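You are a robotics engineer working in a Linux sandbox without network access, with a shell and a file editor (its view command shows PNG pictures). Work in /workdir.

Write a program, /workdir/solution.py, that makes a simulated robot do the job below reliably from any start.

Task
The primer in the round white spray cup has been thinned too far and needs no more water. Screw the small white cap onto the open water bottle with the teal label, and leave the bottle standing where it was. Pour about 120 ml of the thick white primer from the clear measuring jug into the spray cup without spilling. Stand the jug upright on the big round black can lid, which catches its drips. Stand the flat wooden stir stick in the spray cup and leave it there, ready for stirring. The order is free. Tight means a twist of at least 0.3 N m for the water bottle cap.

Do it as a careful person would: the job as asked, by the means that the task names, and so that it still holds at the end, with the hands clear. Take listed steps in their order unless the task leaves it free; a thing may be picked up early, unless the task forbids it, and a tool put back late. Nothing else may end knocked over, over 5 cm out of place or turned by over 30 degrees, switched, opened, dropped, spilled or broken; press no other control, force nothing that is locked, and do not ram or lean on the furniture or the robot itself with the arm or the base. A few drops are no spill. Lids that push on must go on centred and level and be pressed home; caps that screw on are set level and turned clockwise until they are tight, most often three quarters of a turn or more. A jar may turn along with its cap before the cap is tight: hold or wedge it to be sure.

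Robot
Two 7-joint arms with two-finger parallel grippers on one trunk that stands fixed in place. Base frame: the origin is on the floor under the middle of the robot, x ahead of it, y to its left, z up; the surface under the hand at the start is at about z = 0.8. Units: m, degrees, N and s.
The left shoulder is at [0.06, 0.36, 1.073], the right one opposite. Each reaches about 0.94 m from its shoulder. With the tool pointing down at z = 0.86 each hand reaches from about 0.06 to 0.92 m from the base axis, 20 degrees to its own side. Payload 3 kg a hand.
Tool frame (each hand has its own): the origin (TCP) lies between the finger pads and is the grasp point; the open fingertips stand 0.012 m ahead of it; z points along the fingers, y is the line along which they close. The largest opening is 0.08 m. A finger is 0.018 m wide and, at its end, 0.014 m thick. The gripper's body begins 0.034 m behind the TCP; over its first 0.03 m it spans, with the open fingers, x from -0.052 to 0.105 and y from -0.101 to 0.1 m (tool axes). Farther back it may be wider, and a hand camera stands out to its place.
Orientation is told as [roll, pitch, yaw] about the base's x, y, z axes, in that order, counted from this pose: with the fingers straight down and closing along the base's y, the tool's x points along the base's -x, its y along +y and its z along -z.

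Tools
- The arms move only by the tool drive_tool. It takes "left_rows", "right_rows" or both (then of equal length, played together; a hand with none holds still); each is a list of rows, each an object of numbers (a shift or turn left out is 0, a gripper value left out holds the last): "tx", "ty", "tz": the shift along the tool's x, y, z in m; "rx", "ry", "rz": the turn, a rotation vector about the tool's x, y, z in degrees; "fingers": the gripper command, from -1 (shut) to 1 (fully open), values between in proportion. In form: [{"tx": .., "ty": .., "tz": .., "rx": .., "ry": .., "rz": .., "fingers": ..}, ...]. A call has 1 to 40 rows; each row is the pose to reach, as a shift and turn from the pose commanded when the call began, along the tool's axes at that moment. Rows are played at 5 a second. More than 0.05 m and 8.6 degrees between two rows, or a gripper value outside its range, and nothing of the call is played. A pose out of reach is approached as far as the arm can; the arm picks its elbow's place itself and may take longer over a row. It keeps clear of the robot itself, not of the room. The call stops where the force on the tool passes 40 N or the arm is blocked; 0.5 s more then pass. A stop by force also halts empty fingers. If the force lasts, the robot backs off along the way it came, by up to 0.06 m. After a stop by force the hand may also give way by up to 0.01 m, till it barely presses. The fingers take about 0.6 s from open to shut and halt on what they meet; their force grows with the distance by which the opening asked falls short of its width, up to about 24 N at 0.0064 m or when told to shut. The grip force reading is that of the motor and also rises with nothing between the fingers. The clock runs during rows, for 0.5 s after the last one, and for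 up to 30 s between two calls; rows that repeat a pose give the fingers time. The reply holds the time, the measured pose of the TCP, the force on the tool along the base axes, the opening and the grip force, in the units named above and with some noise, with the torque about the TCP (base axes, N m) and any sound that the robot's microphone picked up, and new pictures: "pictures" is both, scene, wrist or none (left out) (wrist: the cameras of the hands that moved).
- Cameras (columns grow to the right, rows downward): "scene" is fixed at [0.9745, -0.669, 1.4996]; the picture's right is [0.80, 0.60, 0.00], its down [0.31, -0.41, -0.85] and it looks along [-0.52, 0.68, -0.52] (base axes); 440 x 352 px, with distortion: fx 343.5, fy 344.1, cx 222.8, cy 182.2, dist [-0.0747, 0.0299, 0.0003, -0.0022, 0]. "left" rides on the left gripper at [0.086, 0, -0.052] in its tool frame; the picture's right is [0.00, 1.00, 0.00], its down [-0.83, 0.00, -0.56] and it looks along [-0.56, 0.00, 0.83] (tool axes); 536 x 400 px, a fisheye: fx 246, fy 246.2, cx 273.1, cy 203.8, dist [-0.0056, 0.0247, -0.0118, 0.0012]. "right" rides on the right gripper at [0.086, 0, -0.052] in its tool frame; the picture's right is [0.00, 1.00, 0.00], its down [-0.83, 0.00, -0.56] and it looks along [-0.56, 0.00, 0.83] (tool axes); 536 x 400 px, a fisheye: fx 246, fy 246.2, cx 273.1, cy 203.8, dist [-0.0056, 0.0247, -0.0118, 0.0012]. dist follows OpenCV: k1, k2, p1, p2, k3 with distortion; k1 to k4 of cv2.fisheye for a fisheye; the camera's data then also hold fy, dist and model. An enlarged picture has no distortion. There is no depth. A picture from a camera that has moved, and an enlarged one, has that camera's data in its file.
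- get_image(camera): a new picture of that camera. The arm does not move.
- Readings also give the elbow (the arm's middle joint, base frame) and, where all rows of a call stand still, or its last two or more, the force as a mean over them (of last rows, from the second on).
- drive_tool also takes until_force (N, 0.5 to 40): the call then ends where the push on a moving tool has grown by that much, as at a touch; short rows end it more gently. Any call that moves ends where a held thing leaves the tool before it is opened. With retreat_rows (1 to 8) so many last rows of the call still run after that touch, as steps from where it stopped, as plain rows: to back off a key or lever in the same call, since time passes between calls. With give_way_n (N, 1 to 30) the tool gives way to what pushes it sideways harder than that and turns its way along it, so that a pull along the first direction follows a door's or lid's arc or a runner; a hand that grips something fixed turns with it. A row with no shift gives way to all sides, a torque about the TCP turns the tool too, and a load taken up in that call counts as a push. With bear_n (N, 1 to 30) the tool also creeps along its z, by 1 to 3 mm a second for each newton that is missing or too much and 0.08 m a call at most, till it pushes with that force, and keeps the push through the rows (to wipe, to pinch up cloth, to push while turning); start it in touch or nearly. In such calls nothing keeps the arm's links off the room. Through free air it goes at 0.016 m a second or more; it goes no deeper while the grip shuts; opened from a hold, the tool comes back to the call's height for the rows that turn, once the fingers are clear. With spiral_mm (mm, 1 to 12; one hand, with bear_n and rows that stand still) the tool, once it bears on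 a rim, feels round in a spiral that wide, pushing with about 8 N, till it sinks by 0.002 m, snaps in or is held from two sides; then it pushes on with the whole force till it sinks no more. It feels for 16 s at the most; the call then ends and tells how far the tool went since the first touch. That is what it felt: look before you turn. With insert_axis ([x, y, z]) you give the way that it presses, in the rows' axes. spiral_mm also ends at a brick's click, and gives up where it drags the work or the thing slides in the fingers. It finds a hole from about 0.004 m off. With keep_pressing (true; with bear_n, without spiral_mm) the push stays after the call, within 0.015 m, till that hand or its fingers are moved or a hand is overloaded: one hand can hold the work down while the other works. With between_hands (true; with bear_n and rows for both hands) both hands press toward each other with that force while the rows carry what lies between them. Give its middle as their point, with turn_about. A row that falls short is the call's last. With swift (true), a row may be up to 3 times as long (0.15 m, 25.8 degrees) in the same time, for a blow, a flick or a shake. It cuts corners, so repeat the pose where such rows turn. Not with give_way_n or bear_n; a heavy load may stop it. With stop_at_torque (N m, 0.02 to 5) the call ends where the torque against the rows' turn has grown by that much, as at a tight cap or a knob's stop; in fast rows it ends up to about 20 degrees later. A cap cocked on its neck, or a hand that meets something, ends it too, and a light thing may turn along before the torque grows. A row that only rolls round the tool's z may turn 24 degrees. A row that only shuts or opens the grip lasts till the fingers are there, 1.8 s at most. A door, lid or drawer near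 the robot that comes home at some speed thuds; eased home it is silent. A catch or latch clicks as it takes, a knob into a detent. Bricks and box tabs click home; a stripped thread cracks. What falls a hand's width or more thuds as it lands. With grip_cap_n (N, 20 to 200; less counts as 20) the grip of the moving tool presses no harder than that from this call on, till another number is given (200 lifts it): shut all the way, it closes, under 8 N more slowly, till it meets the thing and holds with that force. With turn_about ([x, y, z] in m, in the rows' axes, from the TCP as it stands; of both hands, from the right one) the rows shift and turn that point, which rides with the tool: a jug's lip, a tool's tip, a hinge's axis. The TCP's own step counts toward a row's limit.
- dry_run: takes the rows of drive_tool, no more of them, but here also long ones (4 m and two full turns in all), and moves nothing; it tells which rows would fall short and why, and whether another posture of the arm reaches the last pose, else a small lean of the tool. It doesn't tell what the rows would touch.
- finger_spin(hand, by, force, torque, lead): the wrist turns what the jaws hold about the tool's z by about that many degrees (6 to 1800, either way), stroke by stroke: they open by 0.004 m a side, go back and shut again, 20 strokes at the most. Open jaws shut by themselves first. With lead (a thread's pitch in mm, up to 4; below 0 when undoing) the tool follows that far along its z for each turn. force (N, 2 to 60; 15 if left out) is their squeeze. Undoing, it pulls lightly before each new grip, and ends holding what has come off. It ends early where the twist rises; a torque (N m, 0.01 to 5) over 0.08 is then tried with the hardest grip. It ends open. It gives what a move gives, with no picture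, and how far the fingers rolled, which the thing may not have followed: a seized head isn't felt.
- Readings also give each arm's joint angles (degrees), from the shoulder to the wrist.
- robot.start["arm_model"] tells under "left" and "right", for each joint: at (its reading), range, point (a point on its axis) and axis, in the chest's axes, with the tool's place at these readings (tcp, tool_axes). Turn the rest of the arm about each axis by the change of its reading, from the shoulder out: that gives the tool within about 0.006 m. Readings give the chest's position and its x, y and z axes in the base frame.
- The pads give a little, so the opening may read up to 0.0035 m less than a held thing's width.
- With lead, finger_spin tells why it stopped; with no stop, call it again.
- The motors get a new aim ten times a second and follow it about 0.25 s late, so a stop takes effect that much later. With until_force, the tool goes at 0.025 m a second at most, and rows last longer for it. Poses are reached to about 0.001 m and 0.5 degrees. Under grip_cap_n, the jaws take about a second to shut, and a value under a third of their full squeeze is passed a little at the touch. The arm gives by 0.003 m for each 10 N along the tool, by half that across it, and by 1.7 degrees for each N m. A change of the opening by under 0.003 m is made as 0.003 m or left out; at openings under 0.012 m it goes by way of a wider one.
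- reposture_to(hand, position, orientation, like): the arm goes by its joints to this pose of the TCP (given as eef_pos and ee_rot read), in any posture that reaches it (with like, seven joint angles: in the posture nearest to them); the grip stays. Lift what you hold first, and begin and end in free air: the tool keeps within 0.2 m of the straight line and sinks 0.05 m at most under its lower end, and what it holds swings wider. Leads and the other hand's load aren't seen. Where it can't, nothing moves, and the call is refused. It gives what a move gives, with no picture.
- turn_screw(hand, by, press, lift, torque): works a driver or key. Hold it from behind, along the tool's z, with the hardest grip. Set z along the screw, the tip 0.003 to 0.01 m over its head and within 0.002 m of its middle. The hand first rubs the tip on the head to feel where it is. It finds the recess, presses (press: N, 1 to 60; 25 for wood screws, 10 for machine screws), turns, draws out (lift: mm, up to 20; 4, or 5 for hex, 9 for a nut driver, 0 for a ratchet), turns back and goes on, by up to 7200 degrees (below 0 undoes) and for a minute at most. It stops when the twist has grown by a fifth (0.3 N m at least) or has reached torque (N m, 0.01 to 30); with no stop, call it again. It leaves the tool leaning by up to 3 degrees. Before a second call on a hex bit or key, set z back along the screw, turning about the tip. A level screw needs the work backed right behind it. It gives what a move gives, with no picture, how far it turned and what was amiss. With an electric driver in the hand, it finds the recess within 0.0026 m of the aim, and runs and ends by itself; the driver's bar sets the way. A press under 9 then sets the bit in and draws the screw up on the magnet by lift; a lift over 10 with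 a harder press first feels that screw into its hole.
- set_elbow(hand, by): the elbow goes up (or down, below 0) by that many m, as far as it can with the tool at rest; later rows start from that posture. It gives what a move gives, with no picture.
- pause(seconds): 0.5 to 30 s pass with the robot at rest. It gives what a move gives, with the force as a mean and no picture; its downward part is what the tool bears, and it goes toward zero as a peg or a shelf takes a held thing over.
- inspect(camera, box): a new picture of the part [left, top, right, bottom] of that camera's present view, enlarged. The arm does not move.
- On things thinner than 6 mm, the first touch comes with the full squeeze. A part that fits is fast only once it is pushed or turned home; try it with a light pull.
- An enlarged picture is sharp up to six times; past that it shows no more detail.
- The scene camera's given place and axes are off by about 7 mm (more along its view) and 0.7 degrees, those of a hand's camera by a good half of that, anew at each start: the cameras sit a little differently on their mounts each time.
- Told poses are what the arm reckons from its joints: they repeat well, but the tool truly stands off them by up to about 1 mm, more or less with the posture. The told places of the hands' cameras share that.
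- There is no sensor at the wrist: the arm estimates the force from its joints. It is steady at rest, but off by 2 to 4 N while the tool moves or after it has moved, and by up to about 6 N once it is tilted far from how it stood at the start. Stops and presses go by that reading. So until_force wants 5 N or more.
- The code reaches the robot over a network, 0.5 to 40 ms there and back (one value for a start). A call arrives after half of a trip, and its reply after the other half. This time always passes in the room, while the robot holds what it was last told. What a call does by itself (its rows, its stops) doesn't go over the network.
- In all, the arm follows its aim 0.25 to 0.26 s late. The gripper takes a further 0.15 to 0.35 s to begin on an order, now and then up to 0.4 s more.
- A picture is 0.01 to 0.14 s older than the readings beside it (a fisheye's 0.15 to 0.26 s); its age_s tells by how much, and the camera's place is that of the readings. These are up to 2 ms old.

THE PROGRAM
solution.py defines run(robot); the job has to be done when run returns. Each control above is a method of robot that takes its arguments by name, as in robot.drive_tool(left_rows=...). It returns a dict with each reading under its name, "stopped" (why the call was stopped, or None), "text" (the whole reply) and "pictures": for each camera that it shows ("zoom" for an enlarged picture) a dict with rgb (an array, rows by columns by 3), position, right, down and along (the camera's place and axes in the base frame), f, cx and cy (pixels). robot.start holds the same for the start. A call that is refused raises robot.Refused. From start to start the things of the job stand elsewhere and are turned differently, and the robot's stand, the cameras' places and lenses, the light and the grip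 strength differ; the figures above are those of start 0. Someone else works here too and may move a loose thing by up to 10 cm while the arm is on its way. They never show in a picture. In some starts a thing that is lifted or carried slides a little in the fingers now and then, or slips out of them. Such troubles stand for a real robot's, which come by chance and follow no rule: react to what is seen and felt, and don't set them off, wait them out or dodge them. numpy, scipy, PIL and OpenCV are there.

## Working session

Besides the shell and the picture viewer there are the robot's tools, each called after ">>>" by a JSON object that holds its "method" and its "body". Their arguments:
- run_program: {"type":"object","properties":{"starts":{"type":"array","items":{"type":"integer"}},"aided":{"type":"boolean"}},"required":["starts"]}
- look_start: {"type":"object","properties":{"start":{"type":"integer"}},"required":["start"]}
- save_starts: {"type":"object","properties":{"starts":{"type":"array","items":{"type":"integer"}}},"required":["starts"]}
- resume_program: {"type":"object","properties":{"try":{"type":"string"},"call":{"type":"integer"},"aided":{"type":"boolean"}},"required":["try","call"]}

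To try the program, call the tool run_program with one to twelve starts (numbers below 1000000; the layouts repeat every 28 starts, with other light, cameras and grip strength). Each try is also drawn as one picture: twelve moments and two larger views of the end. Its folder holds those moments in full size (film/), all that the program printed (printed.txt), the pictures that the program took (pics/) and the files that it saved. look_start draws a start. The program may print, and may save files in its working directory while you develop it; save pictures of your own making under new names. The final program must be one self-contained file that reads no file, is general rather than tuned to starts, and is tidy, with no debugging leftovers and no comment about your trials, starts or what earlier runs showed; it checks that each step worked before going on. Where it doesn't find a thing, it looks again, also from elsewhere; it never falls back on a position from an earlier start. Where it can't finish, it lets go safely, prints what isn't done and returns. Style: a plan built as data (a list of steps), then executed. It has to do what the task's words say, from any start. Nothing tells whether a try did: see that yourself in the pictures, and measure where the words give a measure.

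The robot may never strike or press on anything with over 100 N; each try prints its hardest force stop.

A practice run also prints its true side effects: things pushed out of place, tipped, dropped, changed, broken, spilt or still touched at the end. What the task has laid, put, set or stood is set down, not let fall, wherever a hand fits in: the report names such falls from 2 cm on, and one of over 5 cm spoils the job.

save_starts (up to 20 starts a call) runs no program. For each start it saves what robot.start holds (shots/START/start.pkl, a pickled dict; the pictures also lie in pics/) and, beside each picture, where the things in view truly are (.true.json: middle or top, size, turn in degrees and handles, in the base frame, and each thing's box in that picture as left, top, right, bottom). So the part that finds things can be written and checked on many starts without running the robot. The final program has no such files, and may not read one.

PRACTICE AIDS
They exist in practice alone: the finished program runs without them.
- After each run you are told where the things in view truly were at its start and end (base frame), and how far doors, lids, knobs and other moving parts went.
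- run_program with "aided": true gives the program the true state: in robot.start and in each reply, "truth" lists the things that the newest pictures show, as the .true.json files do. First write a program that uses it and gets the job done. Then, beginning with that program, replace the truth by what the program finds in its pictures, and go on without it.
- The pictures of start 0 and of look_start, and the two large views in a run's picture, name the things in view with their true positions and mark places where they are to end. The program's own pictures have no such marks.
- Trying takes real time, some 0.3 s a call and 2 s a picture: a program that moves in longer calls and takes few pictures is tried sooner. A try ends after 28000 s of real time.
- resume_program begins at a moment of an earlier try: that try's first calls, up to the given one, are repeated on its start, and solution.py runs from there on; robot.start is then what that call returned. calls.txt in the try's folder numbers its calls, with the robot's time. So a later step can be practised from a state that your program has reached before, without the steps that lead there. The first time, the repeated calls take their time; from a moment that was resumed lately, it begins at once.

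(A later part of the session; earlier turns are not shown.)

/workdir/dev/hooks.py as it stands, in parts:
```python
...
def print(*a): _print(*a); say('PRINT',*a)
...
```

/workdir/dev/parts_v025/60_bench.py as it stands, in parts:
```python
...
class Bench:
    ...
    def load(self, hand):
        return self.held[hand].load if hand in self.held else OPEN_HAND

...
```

>>> {"method": "run_program", "body": {"starts": [124,125,126,127,128,129,130,131,132,133,134,135]}}

```text
start 124: the program ran to its end; ended at 379 s after 152 calls; force stops 0; side effects: none; picture: runs/025_start124/film.png
truly, at the start (base frame, m): water bottle middle [0.513, -0.024, 0.899], turned 78.0 degrees; measuring jug middle [0.518, 0.155, 0.872], turned -102.0 degrees; spray cup middle [0.724, 0.257, 0.86], turned -153.0 degrees; primer can lid middle [0.53, 0.38, 0.804], turned -90.0 degrees; stir stick middle [0.42, 0.05, 0.802], turned -90.0 degrees; water bottle cap middle [0.52, -0.15, 0.805], turned -90.0 degrees
truly, at the end (base frame, m): water bottle middle [0.514, -0.023, 0.899], turned 80.0 degrees; measuring jug middle [0.536, 0.37, 0.881], turned -57.0 degrees; spray cup middle [0.726, 0.257, 0.86], turned -153.0 degrees; primer can lid middle [0.53, 0.38, 0.804], turned -90.0 degrees; stir stick middle [0.751, 0.276, 0.957], turned -144.0 degrees
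the jug holds 318 ml
the jug holds 200 ml
the jug holds 200 ml
stand the stir stick in the spray cup: the stick no longer shows where it was
done: pour about 120 ml of primer into the spray cup
done: stand the jug on the can lid
done: screw the cap onto the water bottle
done: stand the stir stick in the spray cup
calls 152 clock 379.4 real 1983

start 125: the program ran to its end; ended at 503 s after 192 calls; force stops 0; side effects: none; picture: runs/025_start125/film.png
truly, at the start (base frame, m): water bottle middle [0.385, -0.052, 0.899], turned 130.0 degrees; measuring jug middle [0.386, 0.103, 0.872], turned -89.0 degrees; spray cup middle [0.815, 0.058, 0.86], turned 122.0 degrees; primer can lid middle [0.38, 0.33, 0.804], turned -90.0 degrees; stir stick middle [0.245, -0.087, 0.802], turned -76.0 degrees; paint can key middle [0.784, 0.271, 0.803], turned -51.0 degrees
truly, at the end (base frame, m): water bottle middle [0.381, -0.05, 0.899], turned 113.0 degrees; measuring jug middle [0.396, 0.33, 0.881], turned -14.0 degrees; spray cup middle [0.817, 0.058, 0.86], turned 122.0 degrees; primer can lid middle [0.38, 0.33, 0.804], turned -90.0 degrees; stir stick middle [0.845, 0.07, 0.957], turned -156.0 degrees
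truly, parts that move: primer can bail turns from 127 (shut) to 0 (open) degrees: 127 at the start, 127 to 127 on the way, 127 at the end
the jug holds 299 ml
the jug holds 181 ml
the jug holds 183 ml
stand the stir stick in the spray cup: the stick no longer shows where it was
stand the stir stick in the spray cup: the right hand ended 0.599 m and 99 degrees off its goal: stopped in row 4 (right hand): the held thing left the tool; the commanded pose is now the measured one
done: pour about 120 ml of primer into the spray cup
done: stand the jug on the can lid
done: screw the cap onto the water bottle
done: stand the stir stick in the spray cup
calls 192 clock 502.5 real 2166

start 126: the program ran to its end; ended at 449 s after 170 calls; force stops 0; side effects: none; picture: runs/025_start126/film.png
truly, at the start (base frame, m): water bottle middle [0.484, -0.353, 0.899], turned 176.0 degrees; measuring jug middle [0.483, 0.04, 0.872], turned 82.0 degrees; spray cup middle [0.871, -0.028, 0.86], turned -115.0 degrees; primer can lid middle [0.48, 0.28, 0.804], turned -90.0 degrees; stir stick middle [0.361, -0.105, 0.802], turned 99.0 degrees; water bottle cap middle [0.47, -0.25, 0.805], turned -90.0 degrees
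truly, at the end (base frame, m): water bottle middle [0.484, -0.352, 0.899], turned -174.0 degrees; measuring jug middle [0.491, 0.269, 0.881], turned -47.0 degrees; spray cup middle [0.873, -0.03, 0.86], turned -116.0 degrees; primer can lid middle [0.48, 0.28, 0.804], turned -90.0 degrees; stir stick middle [0.902, -0.031, 0.957], turned 171.0 degrees; water bottle cap middle [0.484, -0.352, 0.997], turned 100.0 degrees
truly, parts that move: primer can bail turns from 127 (shut) to 0 (open) degrees: 127 at the start, 127 to 127 on the way, 127 at the end; gun battery latch turns from 0 (shut) to 45 (open) degrees: -0 at the start, -0 to -0 on the way, -0 at the end
the jug holds 298 ml
the jug holds 203 ml
the jug holds 186 ml
the jug holds 184 ml
done: pour about 120 ml of primer into the spray cup
done: stand the jug on the can lid
done: screw the cap onto the water bottle
done: stand the stir stick in the spray cup
calls 170 clock 448.8 real 2557

start 127: the program ran to its end; ended at 1421 s after 418 calls; force stops 0; side effects: primer can/cap on the floor; primer can/cap was pushed out of place; jug was dropped, not set down; picture: runs/025_start127/film.png
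truly, at the start (base frame, m): water bottle middle [0.367, -0.234, 0.899], turned 145.0 degrees; measuring jug middle [0.47, -0.003, 0.872], turned -106.0 degrees; spray cup middle [0.752, -0.111, 0.86], turned 142.0 degrees; primer can lid middle [0.48, 0.33, 0.804], turned -90.0 degrees; stir stick middle [0.37, 0.0, 0.802], turned -90.0 degrees; water bottle cap middle [0.47, -0.2, 0.805], turned -90.0 degrees
truly, at the end (base frame, m): water bottle middle [0.366, -0.233, 0.899], turned 133.0 degrees; measuring jug middle [0.614, 0.35, 0.873], turned 27.0 degrees; spray cup middle [0.749, -0.116, 0.86], turned 144.0 degrees; primer can lid middle [0.157, 0.61, 0.004], turned 131.0 degrees; stir stick middle [0.781, -0.12, 0.957], turned 173.0 degrees; water bottle cap middle [0.366, -0.233, 0.997], turned 50.0 degrees
truly, parts that move: primer can bail turns from 127 (shut) to 0 (open) degrees: 127 at the start, 127 to 127 on the way, 127 at the end
the jug holds 407 ml
pour about 120 ml of primer into the spray cup: the cup no longer shows where it was
the jug holds 405 ml
pour about 120 ml of primer into the spray cup: the jug no longer shows where it was
the jug holds 410 ml
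pour about 120 ml of primer into the spray cup: the left hand ended 0.209 m and 6 degrees off its goal: stopped in row 27 (left hand): the held thing left the tool; the commanded pose is now the measured one
pour about 120 ml of primer into the spray cup: the lid is nowhere to be seen
pour about 120 ml of primer into the spray cup: the lid is nowhere to be seen
pour about 120 ml of primer into the spray cup: the lid is nowhere to be seen
stand the jug on the can lid: the lid is nowhere to be seen
stand the jug on the can lid: the lid is nowhere to be seen
stand the jug on the can lid: the lid is nowhere to be seen
stand the jug on the can lid: the lid is nowhere to be seen
stand the jug on the can lid: the lid is nowhere to be seen
stand the jug on the can lid: the lid is nowhere to be seen
NOT DONE: pour about 120 ml of primer into the spray cup
NOT DONE: stand the jug on the can lid
done: screw the cap onto the water bottle
done: stand the stir stick in the spray cup
calls 418 clock 1420.7 real 3816

start 128: the program ran to its end; ended at 336 s after 132 calls; force stops 0; side effects: none; picture: runs/025_start128/film.png
truly, at the start (base frame, m): water bottle middle [0.397, -0.43, 0.899], turned 91.0 degrees; measuring jug middle [0.51, -0.035, 0.872], turned -90.0 degrees; spray cup middle [0.875, -0.22, 0.86], turned -2.0 degrees; primer can lid middle [0.48, 0.18, 0.804], turned -90.0 degrees; stir stick middle [0.353, -0.01, 0.802], turned -89.0 degrees; water bottle cap middle [0.47, -0.35, 0.805], turned -90.0 degrees
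truly, at the end (base frame, m): water bottle middle [0.397, -0.43, 0.899], turned 88.0 degrees; measuring jug middle [0.491, 0.17, 0.881], turned -45.0 degrees; spray cup middle [0.875, -0.221, 0.86], turned -3.0 degrees; primer can lid middle [0.48, 0.18, 0.804], turned -90.0 degrees; stir stick middle [0.859, -0.247, 0.957], turned 56.0 degrees; water bottle cap middle [0.397, -0.43, 0.997], turned -56.0 degrees; gun battery middle [0.706, 0.664, 1.031], turned -6.0 degrees
truly, parts that move: primer can bail turns from 127 (shut) to 0 (open) degrees: 127 at the start, 127 to 127 on the way, 127 at the end; gun battery latch turns from 0 (shut) to 45 (open) degrees: -0 at the start, -0 to -0 on the way, -0 at the end
the jug holds 410 ml
the jug holds 279 ml
the jug holds 278 ml
done: pour about 120 ml of primer into the spray cup
done: stand the jug on the can lid
done: screw the cap onto the water bottle
done: stand the stir stick in the spray cup
calls 132 clock 335.6 real 2293

start 129: the program ran to its end; ended at 369 s after 152 calls; force stops 0; side effects: none; picture: runs/025_start129/film.png
truly, at the start (base frame, m): water bottle middle [0.338, -0.131, 0.899], turned -163.0 degrees; measuring jug middle [0.41, 0.115, 0.872], turned -90.0 degrees; spray cup middle [0.64, 0.207, 0.86], turned -167.0 degrees; primer can lid middle [0.38, 0.33, 0.804], turned -90.0 degrees; stir stick middle [0.245, 0.035, 0.802], turned 87.0 degrees; water bottle cap middle [0.37, -0.2, 0.805], turned -90.0 degrees
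truly, at the end (base frame, m): water bottle middle [0.337, -0.131, 0.899], turned -166.0 degrees; measuring jug middle [0.391, 0.322, 0.881], turned -68.0 degrees; spray cup middle [0.642, 0.208, 0.86], turned -168.0 degrees; primer can lid middle [0.38, 0.33, 0.804], turned -90.0 degrees; stir stick middle [0.671, 0.217, 0.957], turned -163.0 degrees
truly, parts that move: primer can bail turns from 127 (shut) to 0 (open) degrees: 127 at the start, 127 to 127 on the way, 127 at the end
the jug holds 386 ml
the jug holds 274 ml
the jug holds 277 ml
done: pour about 120 ml of primer into the spray cup
done: stand the jug on the can lid
done: screw the cap onto the water bottle
done: stand the stir stick in the spray cup
calls 152 clock 369.3 real 2142

start 130: the program ran to its end; ended at 328 s after 133 calls; force stops 0; side effects: none; picture: runs/025_start130/film.png
truly, at the start (base frame, m): water bottle middle [0.397, -0.136, 0.899], turned 12.0 degrees; measuring jug middle [0.41, 0.015, 0.872], turned -90.0 degrees; spray cup middle [0.634, -0.271, 0.86], turned 139.0 degrees; primer can lid middle [0.38, 0.23, 0.804], turned -90.0 degrees; stir stick middle [0.232, -0.102, 0.802], turned 88.0 degrees
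truly, at the end (base frame, m): water bottle middle [0.396, -0.136, 0.899], turned 14.0 degrees; measuring jug middle [0.385, 0.217, 0.881], turned -83.0 degrees; spray cup middle [0.633, -0.268, 0.86], turned 140.0 degrees; primer can lid middle [0.38, 0.23, 0.804], turned -90.0 degrees; stir stick middle [0.629, -0.237, 0.957], turned -81.0 degrees; gun battery middle [0.606, 0.714, 1.031], turned -6.0 degrees
truly, parts that move: primer can bail turns from 127 (shut) to 0 (open) degrees: 127 at the start, 127 to 127 on the way, 127 at the end
the jug holds 409 ml
the jug holds 292 ml
the jug holds 291 ml
done: pour about 120 ml of primer into the spray cup
done: stand the jug on the can lid
done: screw the cap onto the water bottle
done: stand the stir stick in the spray cup
calls 133 clock 327.5 real 2094

start 131: the program ran to its end; ended at 368 s after 149 calls; force stops 0; side effects: none; picture: runs/025_start131/film.png
truly, at the start (base frame, m): water bottle middle [0.477, -0.379, 0.899], turned -157.0 degrees; measuring jug middle [0.474, -0.023, 0.872], turned -99.0 degrees; spray cup middle [0.677, 0.136, 0.86], turned 170.0 degrees; primer can lid middle [0.48, 0.23, 0.804], turned -90.0 degrees; stir stick middle [0.37, -0.1, 0.802], turned -90.0 degrees; water bottle cap middle [0.47, -0.3, 0.805], turned -90.0 degrees
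truly, at the end (base frame, m): water bottle middle [0.477, -0.379, 0.899], turned -155.0 degrees; measuring jug middle [0.485, 0.217, 0.881], turned -76.0 degrees; spray cup middle [0.678, 0.137, 0.86], turned 170.0 degrees; primer can lid middle [0.48, 0.23, 0.804], turned -90.0 degrees; stir stick middle [0.688, 0.166, 0.957], turned -108.0 degrees; water bottle cap middle [0.477, -0.379, 0.997], turned 48.0 degrees
the jug holds 318 ml
the jug holds 200 ml
the jug holds 202 ml
done: pour about 120 ml of primer into the spray cup
done: stand the jug on the can lid
done: screw the cap onto the water bottle
done: stand the stir stick in the spray cup
calls 149 clock 368.5 real 1975

start 132: the program ran to its end; ended at 436 s after 166 calls; force stops 1, the hardest at 40 N; side effects: none; picture: runs/025_start132/film.png
truly, at the start (base frame, m): water bottle middle [0.408, -0.128, 0.899], turned 128.0 degrees; measuring jug middle [0.395, 0.058, 0.872], turned -82.0 degrees; spray cup middle [0.64, 0.093, 0.86], turned -10.0 degrees; primer can lid middle [0.38, 0.33, 0.804], turned -90.0 degrees; stir stick middle [0.261, 0.049, 0.802], turned 76.0 degrees
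truly, at the end (base frame, m): water bottle middle [0.409, -0.127, 0.899], turned 120.0 degrees; measuring jug middle [0.385, 0.32, 0.881], turned -83.0 degrees; spray cup middle [0.64, 0.093, 0.86], turned -10.0 degrees; primer can lid middle [0.38, 0.33, 0.804], turned -90.0 degrees; stir stick middle [0.666, 0.074, 0.957], turned 144.0 degrees
truly, parts that move: primer can bail turns from 127 (shut) to 0 (open) degrees: 127 at the start, 127 to 127 on the way, 127 at the end
the jug holds 376 ml
the jug holds 263 ml
the jug holds 266 ml
screw the cap onto the water bottle: the right hand ended 0.015 m and 0 degrees off its goal: stopped in row 3 (right hand): the arm was blocked (arm near the robot's body); the commanded pose is now the measured one
done: pour about 120 ml of primer into the spray cup
done: stand the jug on the can lid
done: screw the cap onto the water bottle
done: stand the stir stick in the spray cup
calls 166 clock 435.6 real 2247

start 133: the program ran to its end; ended at 408 s after 170 calls; force stops 0; side effects: none; picture: runs/025_start133/film.png
truly, at the start (base frame, m): water bottle middle [0.619, -0.373, 0.899], turned 57.0 degrees; measuring jug middle [0.574, 0.032, 0.872], turned -92.0 degrees; spray cup middle [0.859, 0.008, 0.86], turned -149.0 degrees; primer can lid middle [0.58, 0.28, 0.804], turned -90.0 degrees; stir stick middle [0.447, -0.19, 0.802], turned 86.0 degrees; water bottle cap middle [0.57, -0.25, 0.805], turned -90.0 degrees
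truly, at the end (base frame, m): water bottle middle [0.62, -0.373, 0.899], turned 53.0 degrees; measuring jug middle [0.584, 0.265, 0.881], turned -77.0 degrees; spray cup middle [0.862, 0.007, 0.86], turned -148.0 degrees; primer can lid middle [0.58, 0.279, 0.804], turned -90.0 degrees; stir stick middle [0.892, 0.004, 0.957], turned 172.0 degrees; water bottle cap middle [0.62, -0.373, 0.997], turned 69.0 degrees
the jug holds 367 ml
the jug holds 307 ml
the jug holds 241 ml
the jug holds 239 ml
done: pour about 120 ml of primer into the spray cup
done: stand the jug on the can lid
done: screw the cap onto the water bottle
done: stand the stir stick in the spray cup
calls 170 clock 408.1 real 2576

start 134: the program ran to its end; ended at 351 s after 133 calls; force stops 0; side effects: none; picture: runs/025_start134/film.png
truly, at the start (base frame, m): water bottle middle [0.517, -0.073, 0.899], turned 46.0 degrees; measuring jug middle [0.526, 0.109, 0.872], turned 109.0 degrees; spray cup middle [0.729, 0.075, 0.86], turned 151.0 degrees; primer can lid middle [0.53, 0.33, 0.804], turned -90.0 degrees; stir stick middle [0.385, -0.221, 0.802], turned -77.0 degrees; water bottle cap middle [0.52, -0.2, 0.805], turned -90.0 degrees
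truly, at the end (base frame, m): water bottle middle [0.516, -0.072, 0.899], turned 49.0 degrees; measuring jug middle [0.539, 0.321, 0.881], turned -45.0 degrees; spray cup middle [0.732, 0.076, 0.86], turned 152.0 degrees; primer can lid middle [0.53, 0.33, 0.804], turned -90.0 degrees; stir stick middle [0.761, 0.078, 0.957], turned -176.0 degrees
the jug holds 358 ml
the jug holds 230 ml
the jug holds 232 ml
done: pour about 120 ml of primer into the spray cup
done: stand the jug on the can lid
done: screw the cap onto the water bottle
done: stand the stir stick in the spray cup
calls 133 clock 350.6 real 2076

start 135: the program ran to its end; ended at 333 s after 130 calls; force stops 0; side effects: none; picture: runs/025_start135/film.png
truly, at the start (base frame, m): water bottle middle [0.49, -0.032, 0.899], turned 132.0 degrees; measuring jug middle [0.46, 0.149, 0.872], turned -87.0 degrees; spray cup middle [0.797, 0.135, 0.86], turned -150.0 degrees; primer can lid middle [0.48, 0.38, 0.804], turned -90.0 degrees; stir stick middle [0.37, 0.05, 0.802], turned -90.0 degrees; water bottle cap middle [0.47, -0.15, 0.805], turned -90.0 degrees
truly, at the end (base frame, m): water bottle middle [0.491, -0.031, 0.899], turned 143.0 degrees; measuring jug middle [0.49, 0.392, 0.881], turned 23.0 degrees; spray cup middle [0.798, 0.135, 0.86], turned -149.0 degrees; primer can lid middle [0.48, 0.38, 0.804], turned -90.0 degrees; stir stick middle [0.828, 0.14, 0.957], turned -169.0 degrees
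truly, parts that move: primer can bail turns from 127 (shut) to 0 (open) degrees: 127 at the start, 127 to 127 on the way, 127 at the end
the jug holds 347 ml
the jug holds 223 ml
the jug holds 220 ml
done: pour about 120 ml of primer into the spray cup
done: stand the jug on the can lid
done: screw the cap onto the water bottle
done: stand the stir stick in the spray cup
calls 130 clock 333.4 real 1995
```

```bash
cd /workdir; cut -c1-200 runs/025_start127/log.txt | grep -v "survey [lr] " | head -120
```

```text
  ~ evidence cup ok jug ok lid ok bottle ok stick ok cap ok can ok
  = survey cup [ 0.755 -0.112] jug [0.474 0.012] lid [0.482 0.333] bottle [ 0.367 -0.236] stick [ 0.372 -0.153] cap [ 0.471 -0.203] can [ 1.07  -0.073] 
7 34s examine_jug/hover l [0.541  0.0128 1.093 ] w 0.0799 F [-0.7, 0.4, -0.8] q [ 2 20 36 91 -1 87 38]  
  ~ fit_primer examine_jug 1.00
  ~ fit_spout examine_jug 0.78
PRINT the jug holds 407 ml
  = examine_jug jug [0.476 0.011] full 407 left 407 poured 0
9 39s plan_pour/examine_cup/park l [0.3432 0.5409 1.2399] w 0.0799 F [-1.7, 1.5, 0.9] q [-23 -40  -7 130  -4  90 -28]  
10 43s plan_pour/examine_cup r [ 0.6987 -0.1332  1.0988] w 0.0799 F [-1.6, 0.1, 1.7] q [  1  24  23  83 -10  75   5]  
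  ~ fit_cup examine_cup 0.83
  = examine_cup cup [ 0.753 -0.112] 
12 47s plan_pour/park r [ 0.3393 -0.5398  1.2397] w 0.0799 F [-0.7, -0.4, 1.6] q [-24 -40  -6 131  -4  90 -29]  
14 54s take_jug l [ 0.4384 -0.0302  0.9769] w 0.0274 F [-1.9, 0.0, -0.2] q [-16   1  61 141 -18  17  19]  
  ~ refit confirm jug 0.89 0.4
16 57s take_jug/take l [ 0.4373 -0.0312  0.9317] w 0.0274 F [-1.3, 0.5, -0.9] q [ -8  11  50 139 -45  16  39]  
17 58s take_jug/take l [ 0.4373 -0.0321  0.9275] w 0.0274 F [-0.4, 1.9, 0.1] q [ -6  12  48 139 -48  15  42]  
18 60s take_jug/take l [ 0.4374 -0.0317  0.9278] w 0.005 F [-2.7, 3.2, 0.4] q [ -6  12  48 139 -48  15  42]  
19 61s take_jug/take l [ 0.438  -0.0314  0.958 ] w 0.0055 F [0.7, 0.6, -7.7] q [-14   6  57 141 -31  16  28]  
20 68s tip_jug l [ 0.6964 -0.1954  1.0559] w 0.0048 F [-1.5, 1.2, -7.3] q [  5  53  49  75  12  27 -18]  
21 70s tip_jug/watch r [ 0.3398 -0.5398  1.24  ] w 0.0799 F [-1.7, 0.6, 3.7] q [ -5 -53 -32 139  10  78 -75]  
  ~ refit confirm cup 0.42 8.3
PRINT pour about 120 ml of primer into the spray cup: the cup no longer shows where it was
23 79s clear_hands l [0.4487 0.5208 1.2357] w 0.0052 F [-1.7, 0.1, -5.0] q [-54 -38  18 133  32  71 -65]  
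24 80s clear_hands l [0.4399 0.5394 1.2408] w 0.0055 F [-1.0, 0.6, -5.0] q [-55 -38  17 132  29  70 -66]  
25 82s clear_hands/survey/park r [ 0.3399 -0.5397  1.2399] w 0.0799 F [-1.2, -0.9, 0.0] q [-22 -41  -7 131  -5  90 -28]  
  ~ evidence cup ok lid ok bottle ok stick ok cap ok can ok
  = survey cup [ 0.753 -0.112] lid [0.482 0.333] bottle [ 0.367 -0.236] stick [ 0.371 -0.152] cap [ 0.471 -0.203] can [ 1.07  -0.073] 
32 110s clear_hands/put_down l [ 0.4394 -0.0312  1.0911] w 0.0055 F [-2.5, 1.1, -6.8] q [-38 -53  73 130  61  57 -36]  
33 113s clear_hands/put_down l [ 0.4369 -0.0329  0.9477] w 0.0055 F [-0.9, -0.4, -5.9] q [-46 -52  94 135  78  42 -45]  
34 115s clear_hands/put_down/lower l [ 0.4378 -0.0322  0.9416] w 0.0053 F [-0.5, 1.3, -6.7] q [-47 -52  95 135  79  41 -45] STOP stopped in row 7 (left hand): the force on the tool changed by as much 
35 116s clear_hands/put_down/release l [ 0.4376 -0.0327  0.9415] w 0.009 F [-1.2, -0.4, -1.3] q [-47 -52  96 135  79  41 -45]  
36 117s clear_hands/put_down/release l [ 0.4375 -0.033   0.9413] w 0.0122 F [-1.0, -0.3, -1.8] q [-47 -52  96 135  79  41 -45]  
37 118s clear_hands/put_down/release l [ 0.4377 -0.0323  0.9411] w 0.0165 F [-1.2, -0.8, -0.9] q [-47 -52  96 135  79  41 -45]  
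38 120s clear_hands/put_down/release l [ 0.4377 -0.0323  0.9415] w 0.0305 F [1.4, 0.8, 0.6] q [-47 -52  96 135  79  41 -45]  
39 122s clear_hands/put_down/release l [ 0.4176 -0.0198  0.9971] w 0.0305 F [-0.4, 0.7, -0.7] q [-36 -51  83 139  71  45 -41]  
40 126s clear_hands/park l [0.3402 0.5394 1.2397] w 0.0305 F [0.1, 1.1, -1.8] q [-57 -42  16 130  11  91 -45]  
41 128s clear_hands/park l [0.3404 0.5395 1.24  ] w 0.0305 F [-1.7, 1.4, -0.3] q [-21 -40  -8 130  -5  90 -27]  
47 149s survey/park r [ 0.3401 -0.5399  1.24  ] w 0.0799 F [-1.2, -0.1, 1.4] q [-22 -40  -7 130  -4  90 -27]  
  ~ evidence cup ok jug ok lid ok bottle ok stick ok cap ok can ok
  = survey cup [ 0.753 -0.112] jug [0.476 0.011] lid [0.482 0.333] bottle [ 0.367 -0.236] stick [ 0.371 -0.153] cap [ 0.471 -0.203] can [ 1.07  -0.073] 
49 157s examine_jug/hover l [0.5439 0.0124 1.0924] w 0.0799 F [-2.1, -0.8, -0.7] q [-17  31  62  90 -14  89  48]  
  ~ fit_primer examine_jug 1.00
  ~ fit_spout examine_jug 0.51
PRINT the jug holds 405 ml
  = examine_jug jug [0.472 0.008] full 407 left 405 poured 2
51 161s plan_pour/examine_cup/park l [0.3393 0.5409 1.2386] w 0.0799 F [-0.4, 1.0, -1.3] q [-47 -41   9 131   6  90 -40]  
52 165s plan_pour/examine_cup r [ 0.6949 -0.1305  1.0985] w 0.0799 F [-1.2, 1.0, 1.5] q [ 3 23 22 84 -9 74  5]  
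  ~ fit_cup examine_cup 0.82
  = examine_cup cup [ 0.753 -0.112] 
54 169s plan_pour/park r [ 0.3391 -0.5392  1.2406] w 0.0799 F [0.7, 1.2, 1.3] q [-22 -41  -7 130  -4  90 -28]  
56 177s take_jug l [ 0.4877 -0.0458  0.9759] w 0.0279 F [0.1, 1.2, 0.1] q [  10   25   33  102    3   72 -124]  
  ~ refit confirm jug 0.46 2.5
PRINT pour about 120 ml of primer into the spray cup: the jug no longer shows where it was
58 178s clear_hands/release l [ 0.4877 -0.0458  0.9759] w 0.0309 F [0.0, 1.2, 0.1] q [  10   25   33  102    3   72 -124]  
59 179s clear_hands/release l [ 0.4877 -0.0458  0.9759] w 0.0349 F [0.0, 1.4, 0.0] q [  10   25   33  102    3   72 -124]  
60 181s clear_hands/release l [ 0.4877 -0.0458  0.9759] w 0.0389 F [0.1, 1.3, -0.1] q [  10   25   33  102    3   72 -124]  
61 182s clear_hands/release l [ 0.4877 -0.0458  0.9759] w 0.0529 F [0.1, 1.3, 0.0] q [  10   25   33  102    3   72 -124]  
62 184s clear_hands/release l [ 0.5108 -0.0434  1.0318] w 0.0529 F [-0.4, 0.0, -0.9] q [  10   25   33   94    3   80 -123]  
63 189s clear_hands/park l [0.3404 0.5391 1.2423] w 0.0529 F [-1.4, -0.8, 0.4] q [-47 -41  10 130   6  90 -40]  
64 191s clear_hands/park l [0.3401 0.54   1.2401] w 0.0529 F [-1.3, 0.6, -0.3] q [-21 -41  -8 131  -5  90 -27]  
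  ~ evidence cup ok jug ok lid ok bottle ok stick ok cap ok can ok
  = survey cup [ 0.753 -0.112] jug [0.472 0.008] lid [0.482 0.333] bottle [ 0.367 -0.236] stick [ 0.372 -0.153] cap [ 0.471 -0.203] can [ 1.07  -0.073] 
71 217s examine_jug/hover l [0.5353 0.0085 1.0914] w 0.0799 F [-2.0, 1.9, -0.8] q [-13  26  57  92 -10  87  44]  
  ~ fit_primer examine_jug 1.00
  ~ fit_spout examine_jug 0.45
PRINT the jug holds 410 ml
  = examine_jug jug [0.472 0.009] full 407 left 410 poured -3
73 221s plan_pour/examine_cup/park l [0.338  0.5383 1.2413] w 0.0799 F [-1.4, 0.3, 1.0] q [-40 -41   5 131   3  90 -36]  
74 226s plan_pour/examine_cup r [ 0.6943 -0.1301  1.1   ] w 0.0799 F [-2.1, 0.4, 0.7] q [-13  28  42  84 -19  76  11]  
  ~ fit_cup examine_cup 0.83
  = examine_cup cup [ 0.753 -0.111] 
76 229s plan_pour/park r [ 0.3415 -0.542   1.2401] w 0.0799 F [-0.3, 0.4, -0.7] q [-41 -40   6 130   4  90 -37]  
78 238s take_jug l [ 0.4852 -0.0465  0.9785] w 0.0284 F [-1.6, -0.1, -0.5] q [  17   23   24  102    7   72 -126]  
80 240s take_jug/take l [ 0.4866 -0.0473  0.9314] w 0.0284 F [-0.7, 1.0, 0.1] q [  18   27   24  103    6   68 -126]  
81 242s take_jug/take l [ 0.487  -0.0471  0.9279] w 0.0284 F [-1.7, 1.4, -1.3] q [  18   27   24  104    6   66 -127]  
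82 244s take_jug/take l [ 0.4867 -0.047   0.928 ] w 0.0046 F [-3.1, 1.9, -1.1] q [  18   27   24  104    6   66 -127]  
83 245s take_jug/take l [ 0.4872 -0.0472  0.959 ] w 0.0039 F [0.8, 0.9, -4.5] q [  17   25   25  103    6   70 -127]  
84 254s tip_jug l [ 0.746  -0.0316  1.1869] w 0.0038 F [-2.3, 0.7, -7.2] q [ 35  22  -6  89 -19  25 -14]  
85 257s tip_jug l [ 0.81   -0.029   1.0563] w 0.0038 F [-1.4, 2.2, -5.1] q [ 49  45 -27  73 -40  32  33]  
86 260s tip_jug/watch r [ 0.3402 -0.5401  1.2398] w 0.0799 F [-3.2, 0.3, 1.1] q [-23 -46 -21 138  22  83 -87]  
88 261s tip_jug l [ 0.8049 -0.032   1.0287] w 0.0041 F [-0.9, 3.0, -1.2] q [ 54  48 -33  75 -47  31  42]  
89 262s tip_jug/watch r [ 0.3401 -0.5399  1.2399] w 0.0799 F [-3.1, 0.0, 0.9] q [-23 -46 -21 138  22  83 -87]  
91 269s tip_jug l [ 0.7885 -0.0474  1.0442] w 0.0042 F [-1.2, 3.6, -3.6] q [ 63  50 -42  77 -58  34  51]  
93 272s tip_jug l [ 0.7877 -0.048   1.0468] w 0.0042 F [-0.3, 3.1, -5.1] q [ 64  50 -43  77 -58  34  52]  
97 291s tip_jug l [ 0.805  -0.0328  1.0278] w 0.0039 F [-2.2, 3.1, -4.4] q [ 54  48 -32  75 -47  31  41]  
99 297s tip_jug l [ 0.8103 -0.0291  1.0561] w 0.0038 F [-1.8, 0.4, -5.6] q [ 49  45 -27  73 -40  33  33]  
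101 303s stand_jug l [0.5555 0.3266 1.1631] w 0.0 F [-3.0, 1.3, -0.8] q [ 38 -28 -34 136  -7  45 -24] STOP stopped in row 27 (left hand): the held thing left the tool; the commanded pose is now the me
PRINT pour about 120 ml of primer into the spray cup: the left hand ended 0.209 m and 6 degrees off its goal: stopped in row 27 (left hand): the held thing left the tool; the commanded pose is now the
102 304s clear_hands/release l [0.5554 0.3261 1.1635] w 0.002 F [-3.7, 1.4, -0.2] q [ 38 -28 -34 136  -8  45 -24]  HEARD thud, thud
103 306s clear_hands/release l [0.5555 0.3266 1.1635] w 0.008 F [-4.0, 2.2, 0.7] q [ 38 -28 -34 136  -8  45 -24]  
104 307s clear_hands/release l [0.5555 0.3266 1.1635] w 0.0111 F [-4.0, 2.2, 0.7] q [ 38 -28 -34 136  -8  45 -24]  
105 308s clear_hands/release l [0.5555 0.3266 1.1635] w 0.0251 F [-4.0, 2.2, 0.7] q [ 38 -28 -34 136  -8  45 -24]  
106 310s clear_hands/release l [0.5343 0.3393 1.2176] w 0.0251 F [-1.8, -0.7, -0.7] q [ 36 -33 -30 132  -9  54 -23]  
107 312s clear_hands/park l [0.3396 0.5392 1.2397] w 0.0251 F [-1.4, 1.3, -0.1] q [ 12 -48 -28 130 -20  94 -10]  
108 314s clear_hands/park l [0.3399 0.5401 1.2402] w 0.0251 F [-1.4, 1.7, 0.3] q [-21 -41  -8 130  -5  90 -27]  
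109 316s survey/park r [ 0.34   -0.5399  1.2401] w 0.0799 F [-2.6, -1.1, 2.2] q [-22 -41  -7 131  -5  90 -27]  
  ~ evidence cup ok jug ok lid NONE bottle ok stick ok cap ok can ok
  = survey cup [ 0.753 -0.111] jug [0.605 0.345] bottle [ 0.367 -0.236] stick [ 0.372 -0.153] cap [ 0.471 -0.203] can [ 1.07  -0.073] 
120 359s examine_jug/need/survey/park l [0.3398 0.54   1.2405] w 0.0797 F [-0.6, 0.1, -0.6] q [-21 -40  -8 130  -5  90 -27]  
121 361s examine_jug/need/survey/park r [ 0.3403 -0.5404  1.2397] w 0.0799 F [-1.4, 0.7, 0.3] q [-22 -40  -7 131  -5  90 -28]  
  ~ evidence cup ok jug ok lid NONE bottle ok stick ok cap ok can ok
  = survey cup [ 0.753 -0.111] jug [0.605 0.345] bottle [ 0.367 -0.236] stick [ 0.371 -0.153] cap [ 0.471 -0.203] can [ 1.07  -0.073] 
  ~ evidence cup ok jug ok lid NONE bottle ok stick ok cap ok can ok
  = survey cup [ 0.753 -0.111] jug [0.605 0.345] bottle [ 0.367 -0.236] stick [ 0.371 -0.153] cap [ 0.471 -0.203] can [ 1.07  -0.073] 
  ~ evidence cup ok jug ok lid NONE bottle ok stick ok cap ok can ok
  = survey cup [ 0.753 -0.111] jug [0.605 0.345] bottle [ 0.367 -0.236] stick [ 0.371 -0.153] cap [ 0.471 -0.203] can [ 1.07  -0.073] 
PRINT pour about 120 ml of primer into the spray cup: the lid is nowhere to be seen
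137 429s survey/park l [0.3403 0.54   1.2404] w 0.0797 F [0.7, 1.1, 0.0] q [-21 -40  -8 130  -5  90 -27]  
138 431s survey/park r [ 0.34   -0.5401  1.2401] w 0.0799 F [-2.2, 0.0, 2.1] q [-22 -40  -7 130  -4  90 -28]  
  ~ evidence cup ok jug ok lid NONE bottle ok stick ok cap ok can ok
  = survey cup [ 0.753 -0.111] jug [0.605 0.345] bottle [ 0.367 -0.236] stick [ 0.371 -0.153] cap [ 0.471 -0.203] can [ 1.07  -0.073] 
  ~ evidence cup ok jug ok lid NONE bottle ok stick ok cap ok can ok
  = survey cup [ 0.753 -0.111] jug [0.605 0.345] bottle [ 0.367 -0.236] stick [ 0.372 -0.153] cap [ 0.471 -0.203] can [ 1.07  -0.073] 
  ~ evidence cup ok jug ok lid NONE bottle ok stick ok cap ok can ok
  = survey cup [ 0.753 -0.111] jug [0.605 0.345] bottle [ 0.367 -0.236] stick [ 0.372 -0.153] cap [ 0.471 -0.203] can [ 1.07  -0.073] 
154 499s examine_jug/need/survey/park l [0.3397 0.54   1.2402] w 0.0797 F [-1.1, -0.8, -0.7] q [-21 -41  -8 130  -5  90 -27]  
155 502s examine_jug/need/survey/park r [ 0.34   -0.5401  1.2402] w 0.0799 F [-1.5, -1.6, 1.7] q [-22 -40  -7 130  -5  90 -28]  
  ~ evidence cup ok jug ok lid NONE bottle ok stick ok cap ok can ok
  = survey cup [ 0.753 -0.111] jug [0.605 0.345] bottle [ 0.367 -0.236] stick [ 0.371 -0.153] cap [ 0.471 -0.203] can [ 1.07  -0.073] 
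PRINT pour about 120 ml of primer into the spray cup: the lid is nowhere to be seen
```

View /workdir/runs/025_start127/film.png

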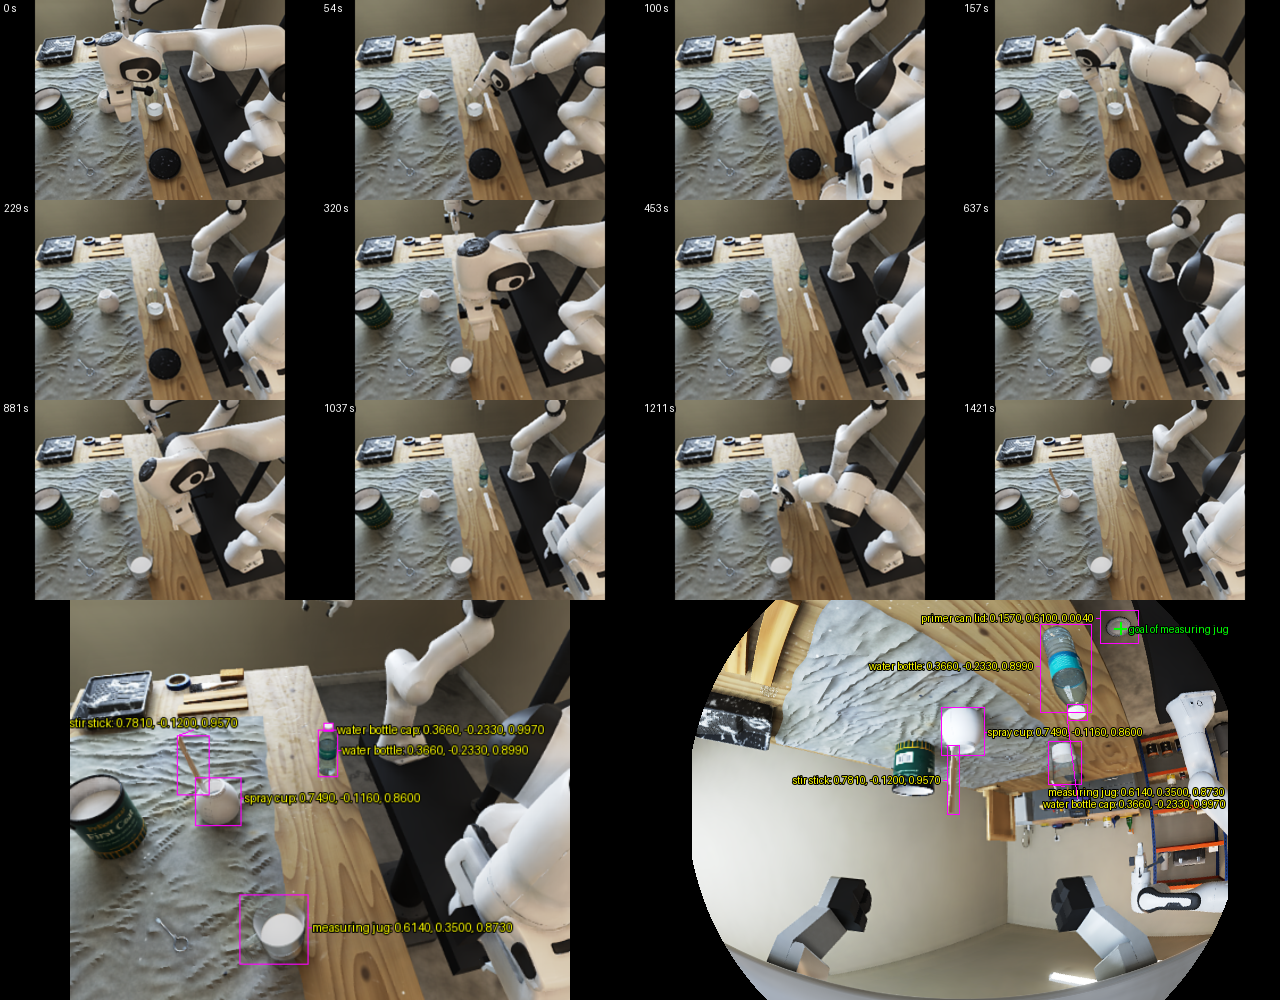

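```bash
cd /workdir; cat > dev/t_slide.py <<'E'
import pickle,sys,glob,numpy as np
for d in sorted(sum((glob.glob('runs/%s_*'%b) for b in sys.argv[1:]),[])):
    try: L=pickle.load(open(d+'/log.pkl','rb'))['log']
    except Exception as e: continue
    z0=None;out=[]
    for i,c in enumerate(L):
        w=c['where'];r=c['read']
        if c['name']!='drive_tool': continue
        h='left' if 'left_rows' in c['args'] else 'right'
        if w=='take_jug/take':
            seq=locals().get('seq',[]); 
            if r[h+'_width']<0.01 and z0 is None: z0=r[h+'_eef_pos'][2]; t0=r['clock']; w0=r[h+'_width']; F=r[h+'_grasp_force']
        if z0 and w in('stand_jug/lower','clear_hands/put_down/lower'):
            base=0.008 if w.startswith('stand') and (len(out)==0 or not onlid) else 0
            onlid=w.startswith('stand')
            out.append('%s slide %.1f (%.0fs w%.1f->%.1f F%.0f)'%(h[0],1000*(r[h+'_eef_pos'][2]-z0-base),r['clock']-t0,1000*w0,1000*r[h+'_width'],F)); z0=None
    print(d[5:],*out,sep=' | ')
E
python dev/t_slide.py 012 014 016 017 020 025; python dev/t_pour2.py 025
```

```text
012_start12 | l slide 6.2 (51s w4.5->3.0 F32)
012_start13 | l slide 1.8 (55s w4.6->4.6 F36)
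012_start15 | r slide 1.0 (57s w4.7->4.7 F41)
012_start16 | r slide 1.8 (57s w4.9->4.9 F29) | r slide 1.3 (58s w4.9->4.9 F29)
012_start17 | l slide 17.5 (50s w4.4->4.4 F43)
012_start18 | r slide 1.6 (55s w3.9->2.8 F42)
012_start19 | l slide 1.2 (51s w4.3->4.3 F27)
012_start20 | l slide 1.3 (52s w4.5->4.3 F31)
012_start22 | l slide 3.2 (58s w4.6->4.0 F43)
012_start23 | l slide 8.9 (51s w4.7->2.8 F29)
012_start24 | l slide 2.1 (56s w5.0->5.0 F29)
012_start25 | r slide 4.6 (54s w4.5->3.0 F45)
014_start28 | l slide 1.1 (68s w3.1->3.1 F36)
014_start30 | r slide 3.7 (66s w5.1->4.7 F24)
014_start31 | l slide 1.0 (61s w4.6->4.6 F26)
014_start33 | l slide 1.8 (61s w4.5->4.5 F28)
014_start34 | l slide 1.0 (68s w4.6->4.6 F34)
014_start35 | r slide 5.1 (106s w4.7->2.7 F35) | l slide 3.0 (17s w4.3->3.1 F35)
014_start36 | l slide 9.2 (63s w4.4->2.9 F22)
014_start38 | l slide 1.5 (62s w4.2->4.2 F29)
014_start39 | r slide 1.3 (67s w4.6->4.4 F25) | r slide 0.0 (70s w4.3->4.3 F25)
014_start43 | r slide 4.5 (139s w4.9->3.0 F44)
014_start45 | l slide 0.8 (61s w4.4->4.4 F43)
014_start52 | l slide 1.9 (65s w4.7->4.7 F44)
016_start56 | l slide 1.9 (68s w3.7->3.5 F40)
016_start58 | r slide 11.4 (66s w4.9->3.4 F26)
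016_start60 | r slide 1.2 (76s w4.4->4.3 F34)
016_start61 | l slide 6.0 (62s w4.3->3.2 F28) | l slide 2.9 (65s w4.3->2.9 F27)
016_start63 | r slide 8.7 (62s w4.7->4.2 F35)
016_start71 | r slide 5.9 (71s w5.0->3.9 F29)
016_start72 | r slide 3.0 (64s w5.0->5.0 F22)
016_start73 | l slide 1.1 (62s w4.6->4.3 F33)
016_start75 | l slide 0.9 (62s w4.2->4.2 F39)
016_start76 | l slide 6.4 (62s w4.3->2.9 F24) | l slide 0.6 (64s w4.3->4.3 F24)
016_start80 | l slide 1.5 (66s w4.8->4.8 F30)
016_start81 | r slide 3.2 (63s w4.6->4.5 F30)
017_start102 | r slide 3.9 (66s w4.3->3.0 F38) | r slide 1.1 (70s w4.6->4.3 F38)
017_start105 | l slide 1.7 (62s w3.2->3.2 F39)
017_start85 | r slide 1.2 (77s w4.0->4.0 F21)
017_start87 | l slide 6.0 (61s w4.6->3.2 F44)
017_start90 | l slide 6.1 (67s w4.6->2.9 F40)
017_start92 | l slide 1.6 (65s w4.5->4.5 F32)
017_start93 | l slide 4.8 (63s w4.3->2.9 F24) | l slide 5.7 (64s w4.3->2.9 F23)
017_start94 | l slide 1.7 (62s w4.6->4.5 F36)
017_start95 | r slide 1.2 (68s w4.7->4.3 F46)
017_start96 | l slide 1.0 (61s w4.6->4.6 F44)
017_start97 | l slide 2.6 (68s w5.0->5.0 F28)
017_start98 | r slide 2.2 (68s w3.5->3.4 F31) | r slide 25.7 (62s w3.0->2.9 F32)
020_start112 | l slide 1.8 (69s w3.2->2.9 F25)
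020_start113 | r slide 0.8 (77s w4.5->4.5 F29)
020_start114 | r slide 9.7 (67s w4.8->2.8 F38) | r slide 5.7 (72s w4.8->3.2 F39)
020_start115 | l slide 3.6 (61s w4.3->3.7 F34)
020_start116 | r slide 2.5 (64s w4.3->3.5 F41)
020_start117 | l slide 1.3 (63s w4.6->4.3 F43)
020_start118 | l slide 10.1 (64s w4.7->3.4 F25) | l slide 8.9 (66s w4.7->3.1 F24)
020_start119 | r slide 2.5 (64s w4.7->4.7 F23)
020_start120 | l slide 10.3 (64s w4.8->3.6 F33)
020_start121 | l slide 1.3 (64s w4.2->4.2 F25)
020_start122 | l slide 7.0 (61s w4.5->3.6 F24) | l slide 3.7 (61s w4.2->3.0 F24)
020_start123 | r slide 0.9 (69s w4.3->4.3 F26)
025_start124 | l slide 1.2 (64s w4.3->4.3 F27)
025_start125 | l slide 2.6 (71s w4.9->4.7 F44)
025_start126 | r slide 1.6 (71s w3.3->3.2 F22) | r slide 0.4 (68s w3.1->3.0 F22)
025_start127 | l slide 13.8 (55s w5.0->5.3 F27)
025_start128 | r slide 4.3 (68s w5.0->5.0 F27)
025_start129 | l slide 4.3 (62s w4.4->3.1 F32)
025_start130 | r slide 4.0 (67s w4.4->3.0 F44)
025_start131 | l slide 1.1 (64s w4.4->4.4 F39)
025_start132 | l slide 6.6 (63s w4.5->2.9 F26)
025_start133 | l slide 20.3 (60s w3.1->3.1 F37) | l slide 0.3 (65s w3.1->3.1 F37)
025_start134 | l slide 1.2 (71s w4.6->4.6 F30)
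025_start135 | l slide 6.8 (65s w4.8->2.9 F29)
025_124 l around -26 lean  -0 flip 1 tilt 69.10 318 -> 200 = 118 overtilt  0.35 sag 0.72 F 26.5 0.0043 down 1.3 T [0.03, 0.05, 0.23]
025_125 l around  26 lean -22 flip 0 tilt 70.39 299 -> 181 = 118 overtilt  0.15 sag 0.21 F 43.9 0.0047 down 3.0 T [0.13, -0.25, 0.21]
025_126 r around -36 lean -22 flip 1 tilt 70.59 298 -> 203 =  95 overtilt -1.31 sag 0.29 F 21.8 0.0033 down 1.8 T [0.04, 0.1, -0.19]
025_126 r around -36 lean -22 flip 1 tilt 70.59 203 -> 186 =  17 overtilt -0.34 sag 0.23 F 21.8 0.0031 down 0.4 T [0.28, 0.23, -0.32]Traceback (most recent call last):
  File "/workdir/dev/t_pour2.py", line 15, in <module>
    low=[c2 for c2 in L[i:] if c2['where'].endswith('stand_jug/lower')][0]
        ~~~~~~~~~~~~~~~~~~~~~~~~~~~~~~~~~~~~~~~~~~~~~~~~~~~~~~~~~~~~~~~^^^
IndexError: list index out of range
```

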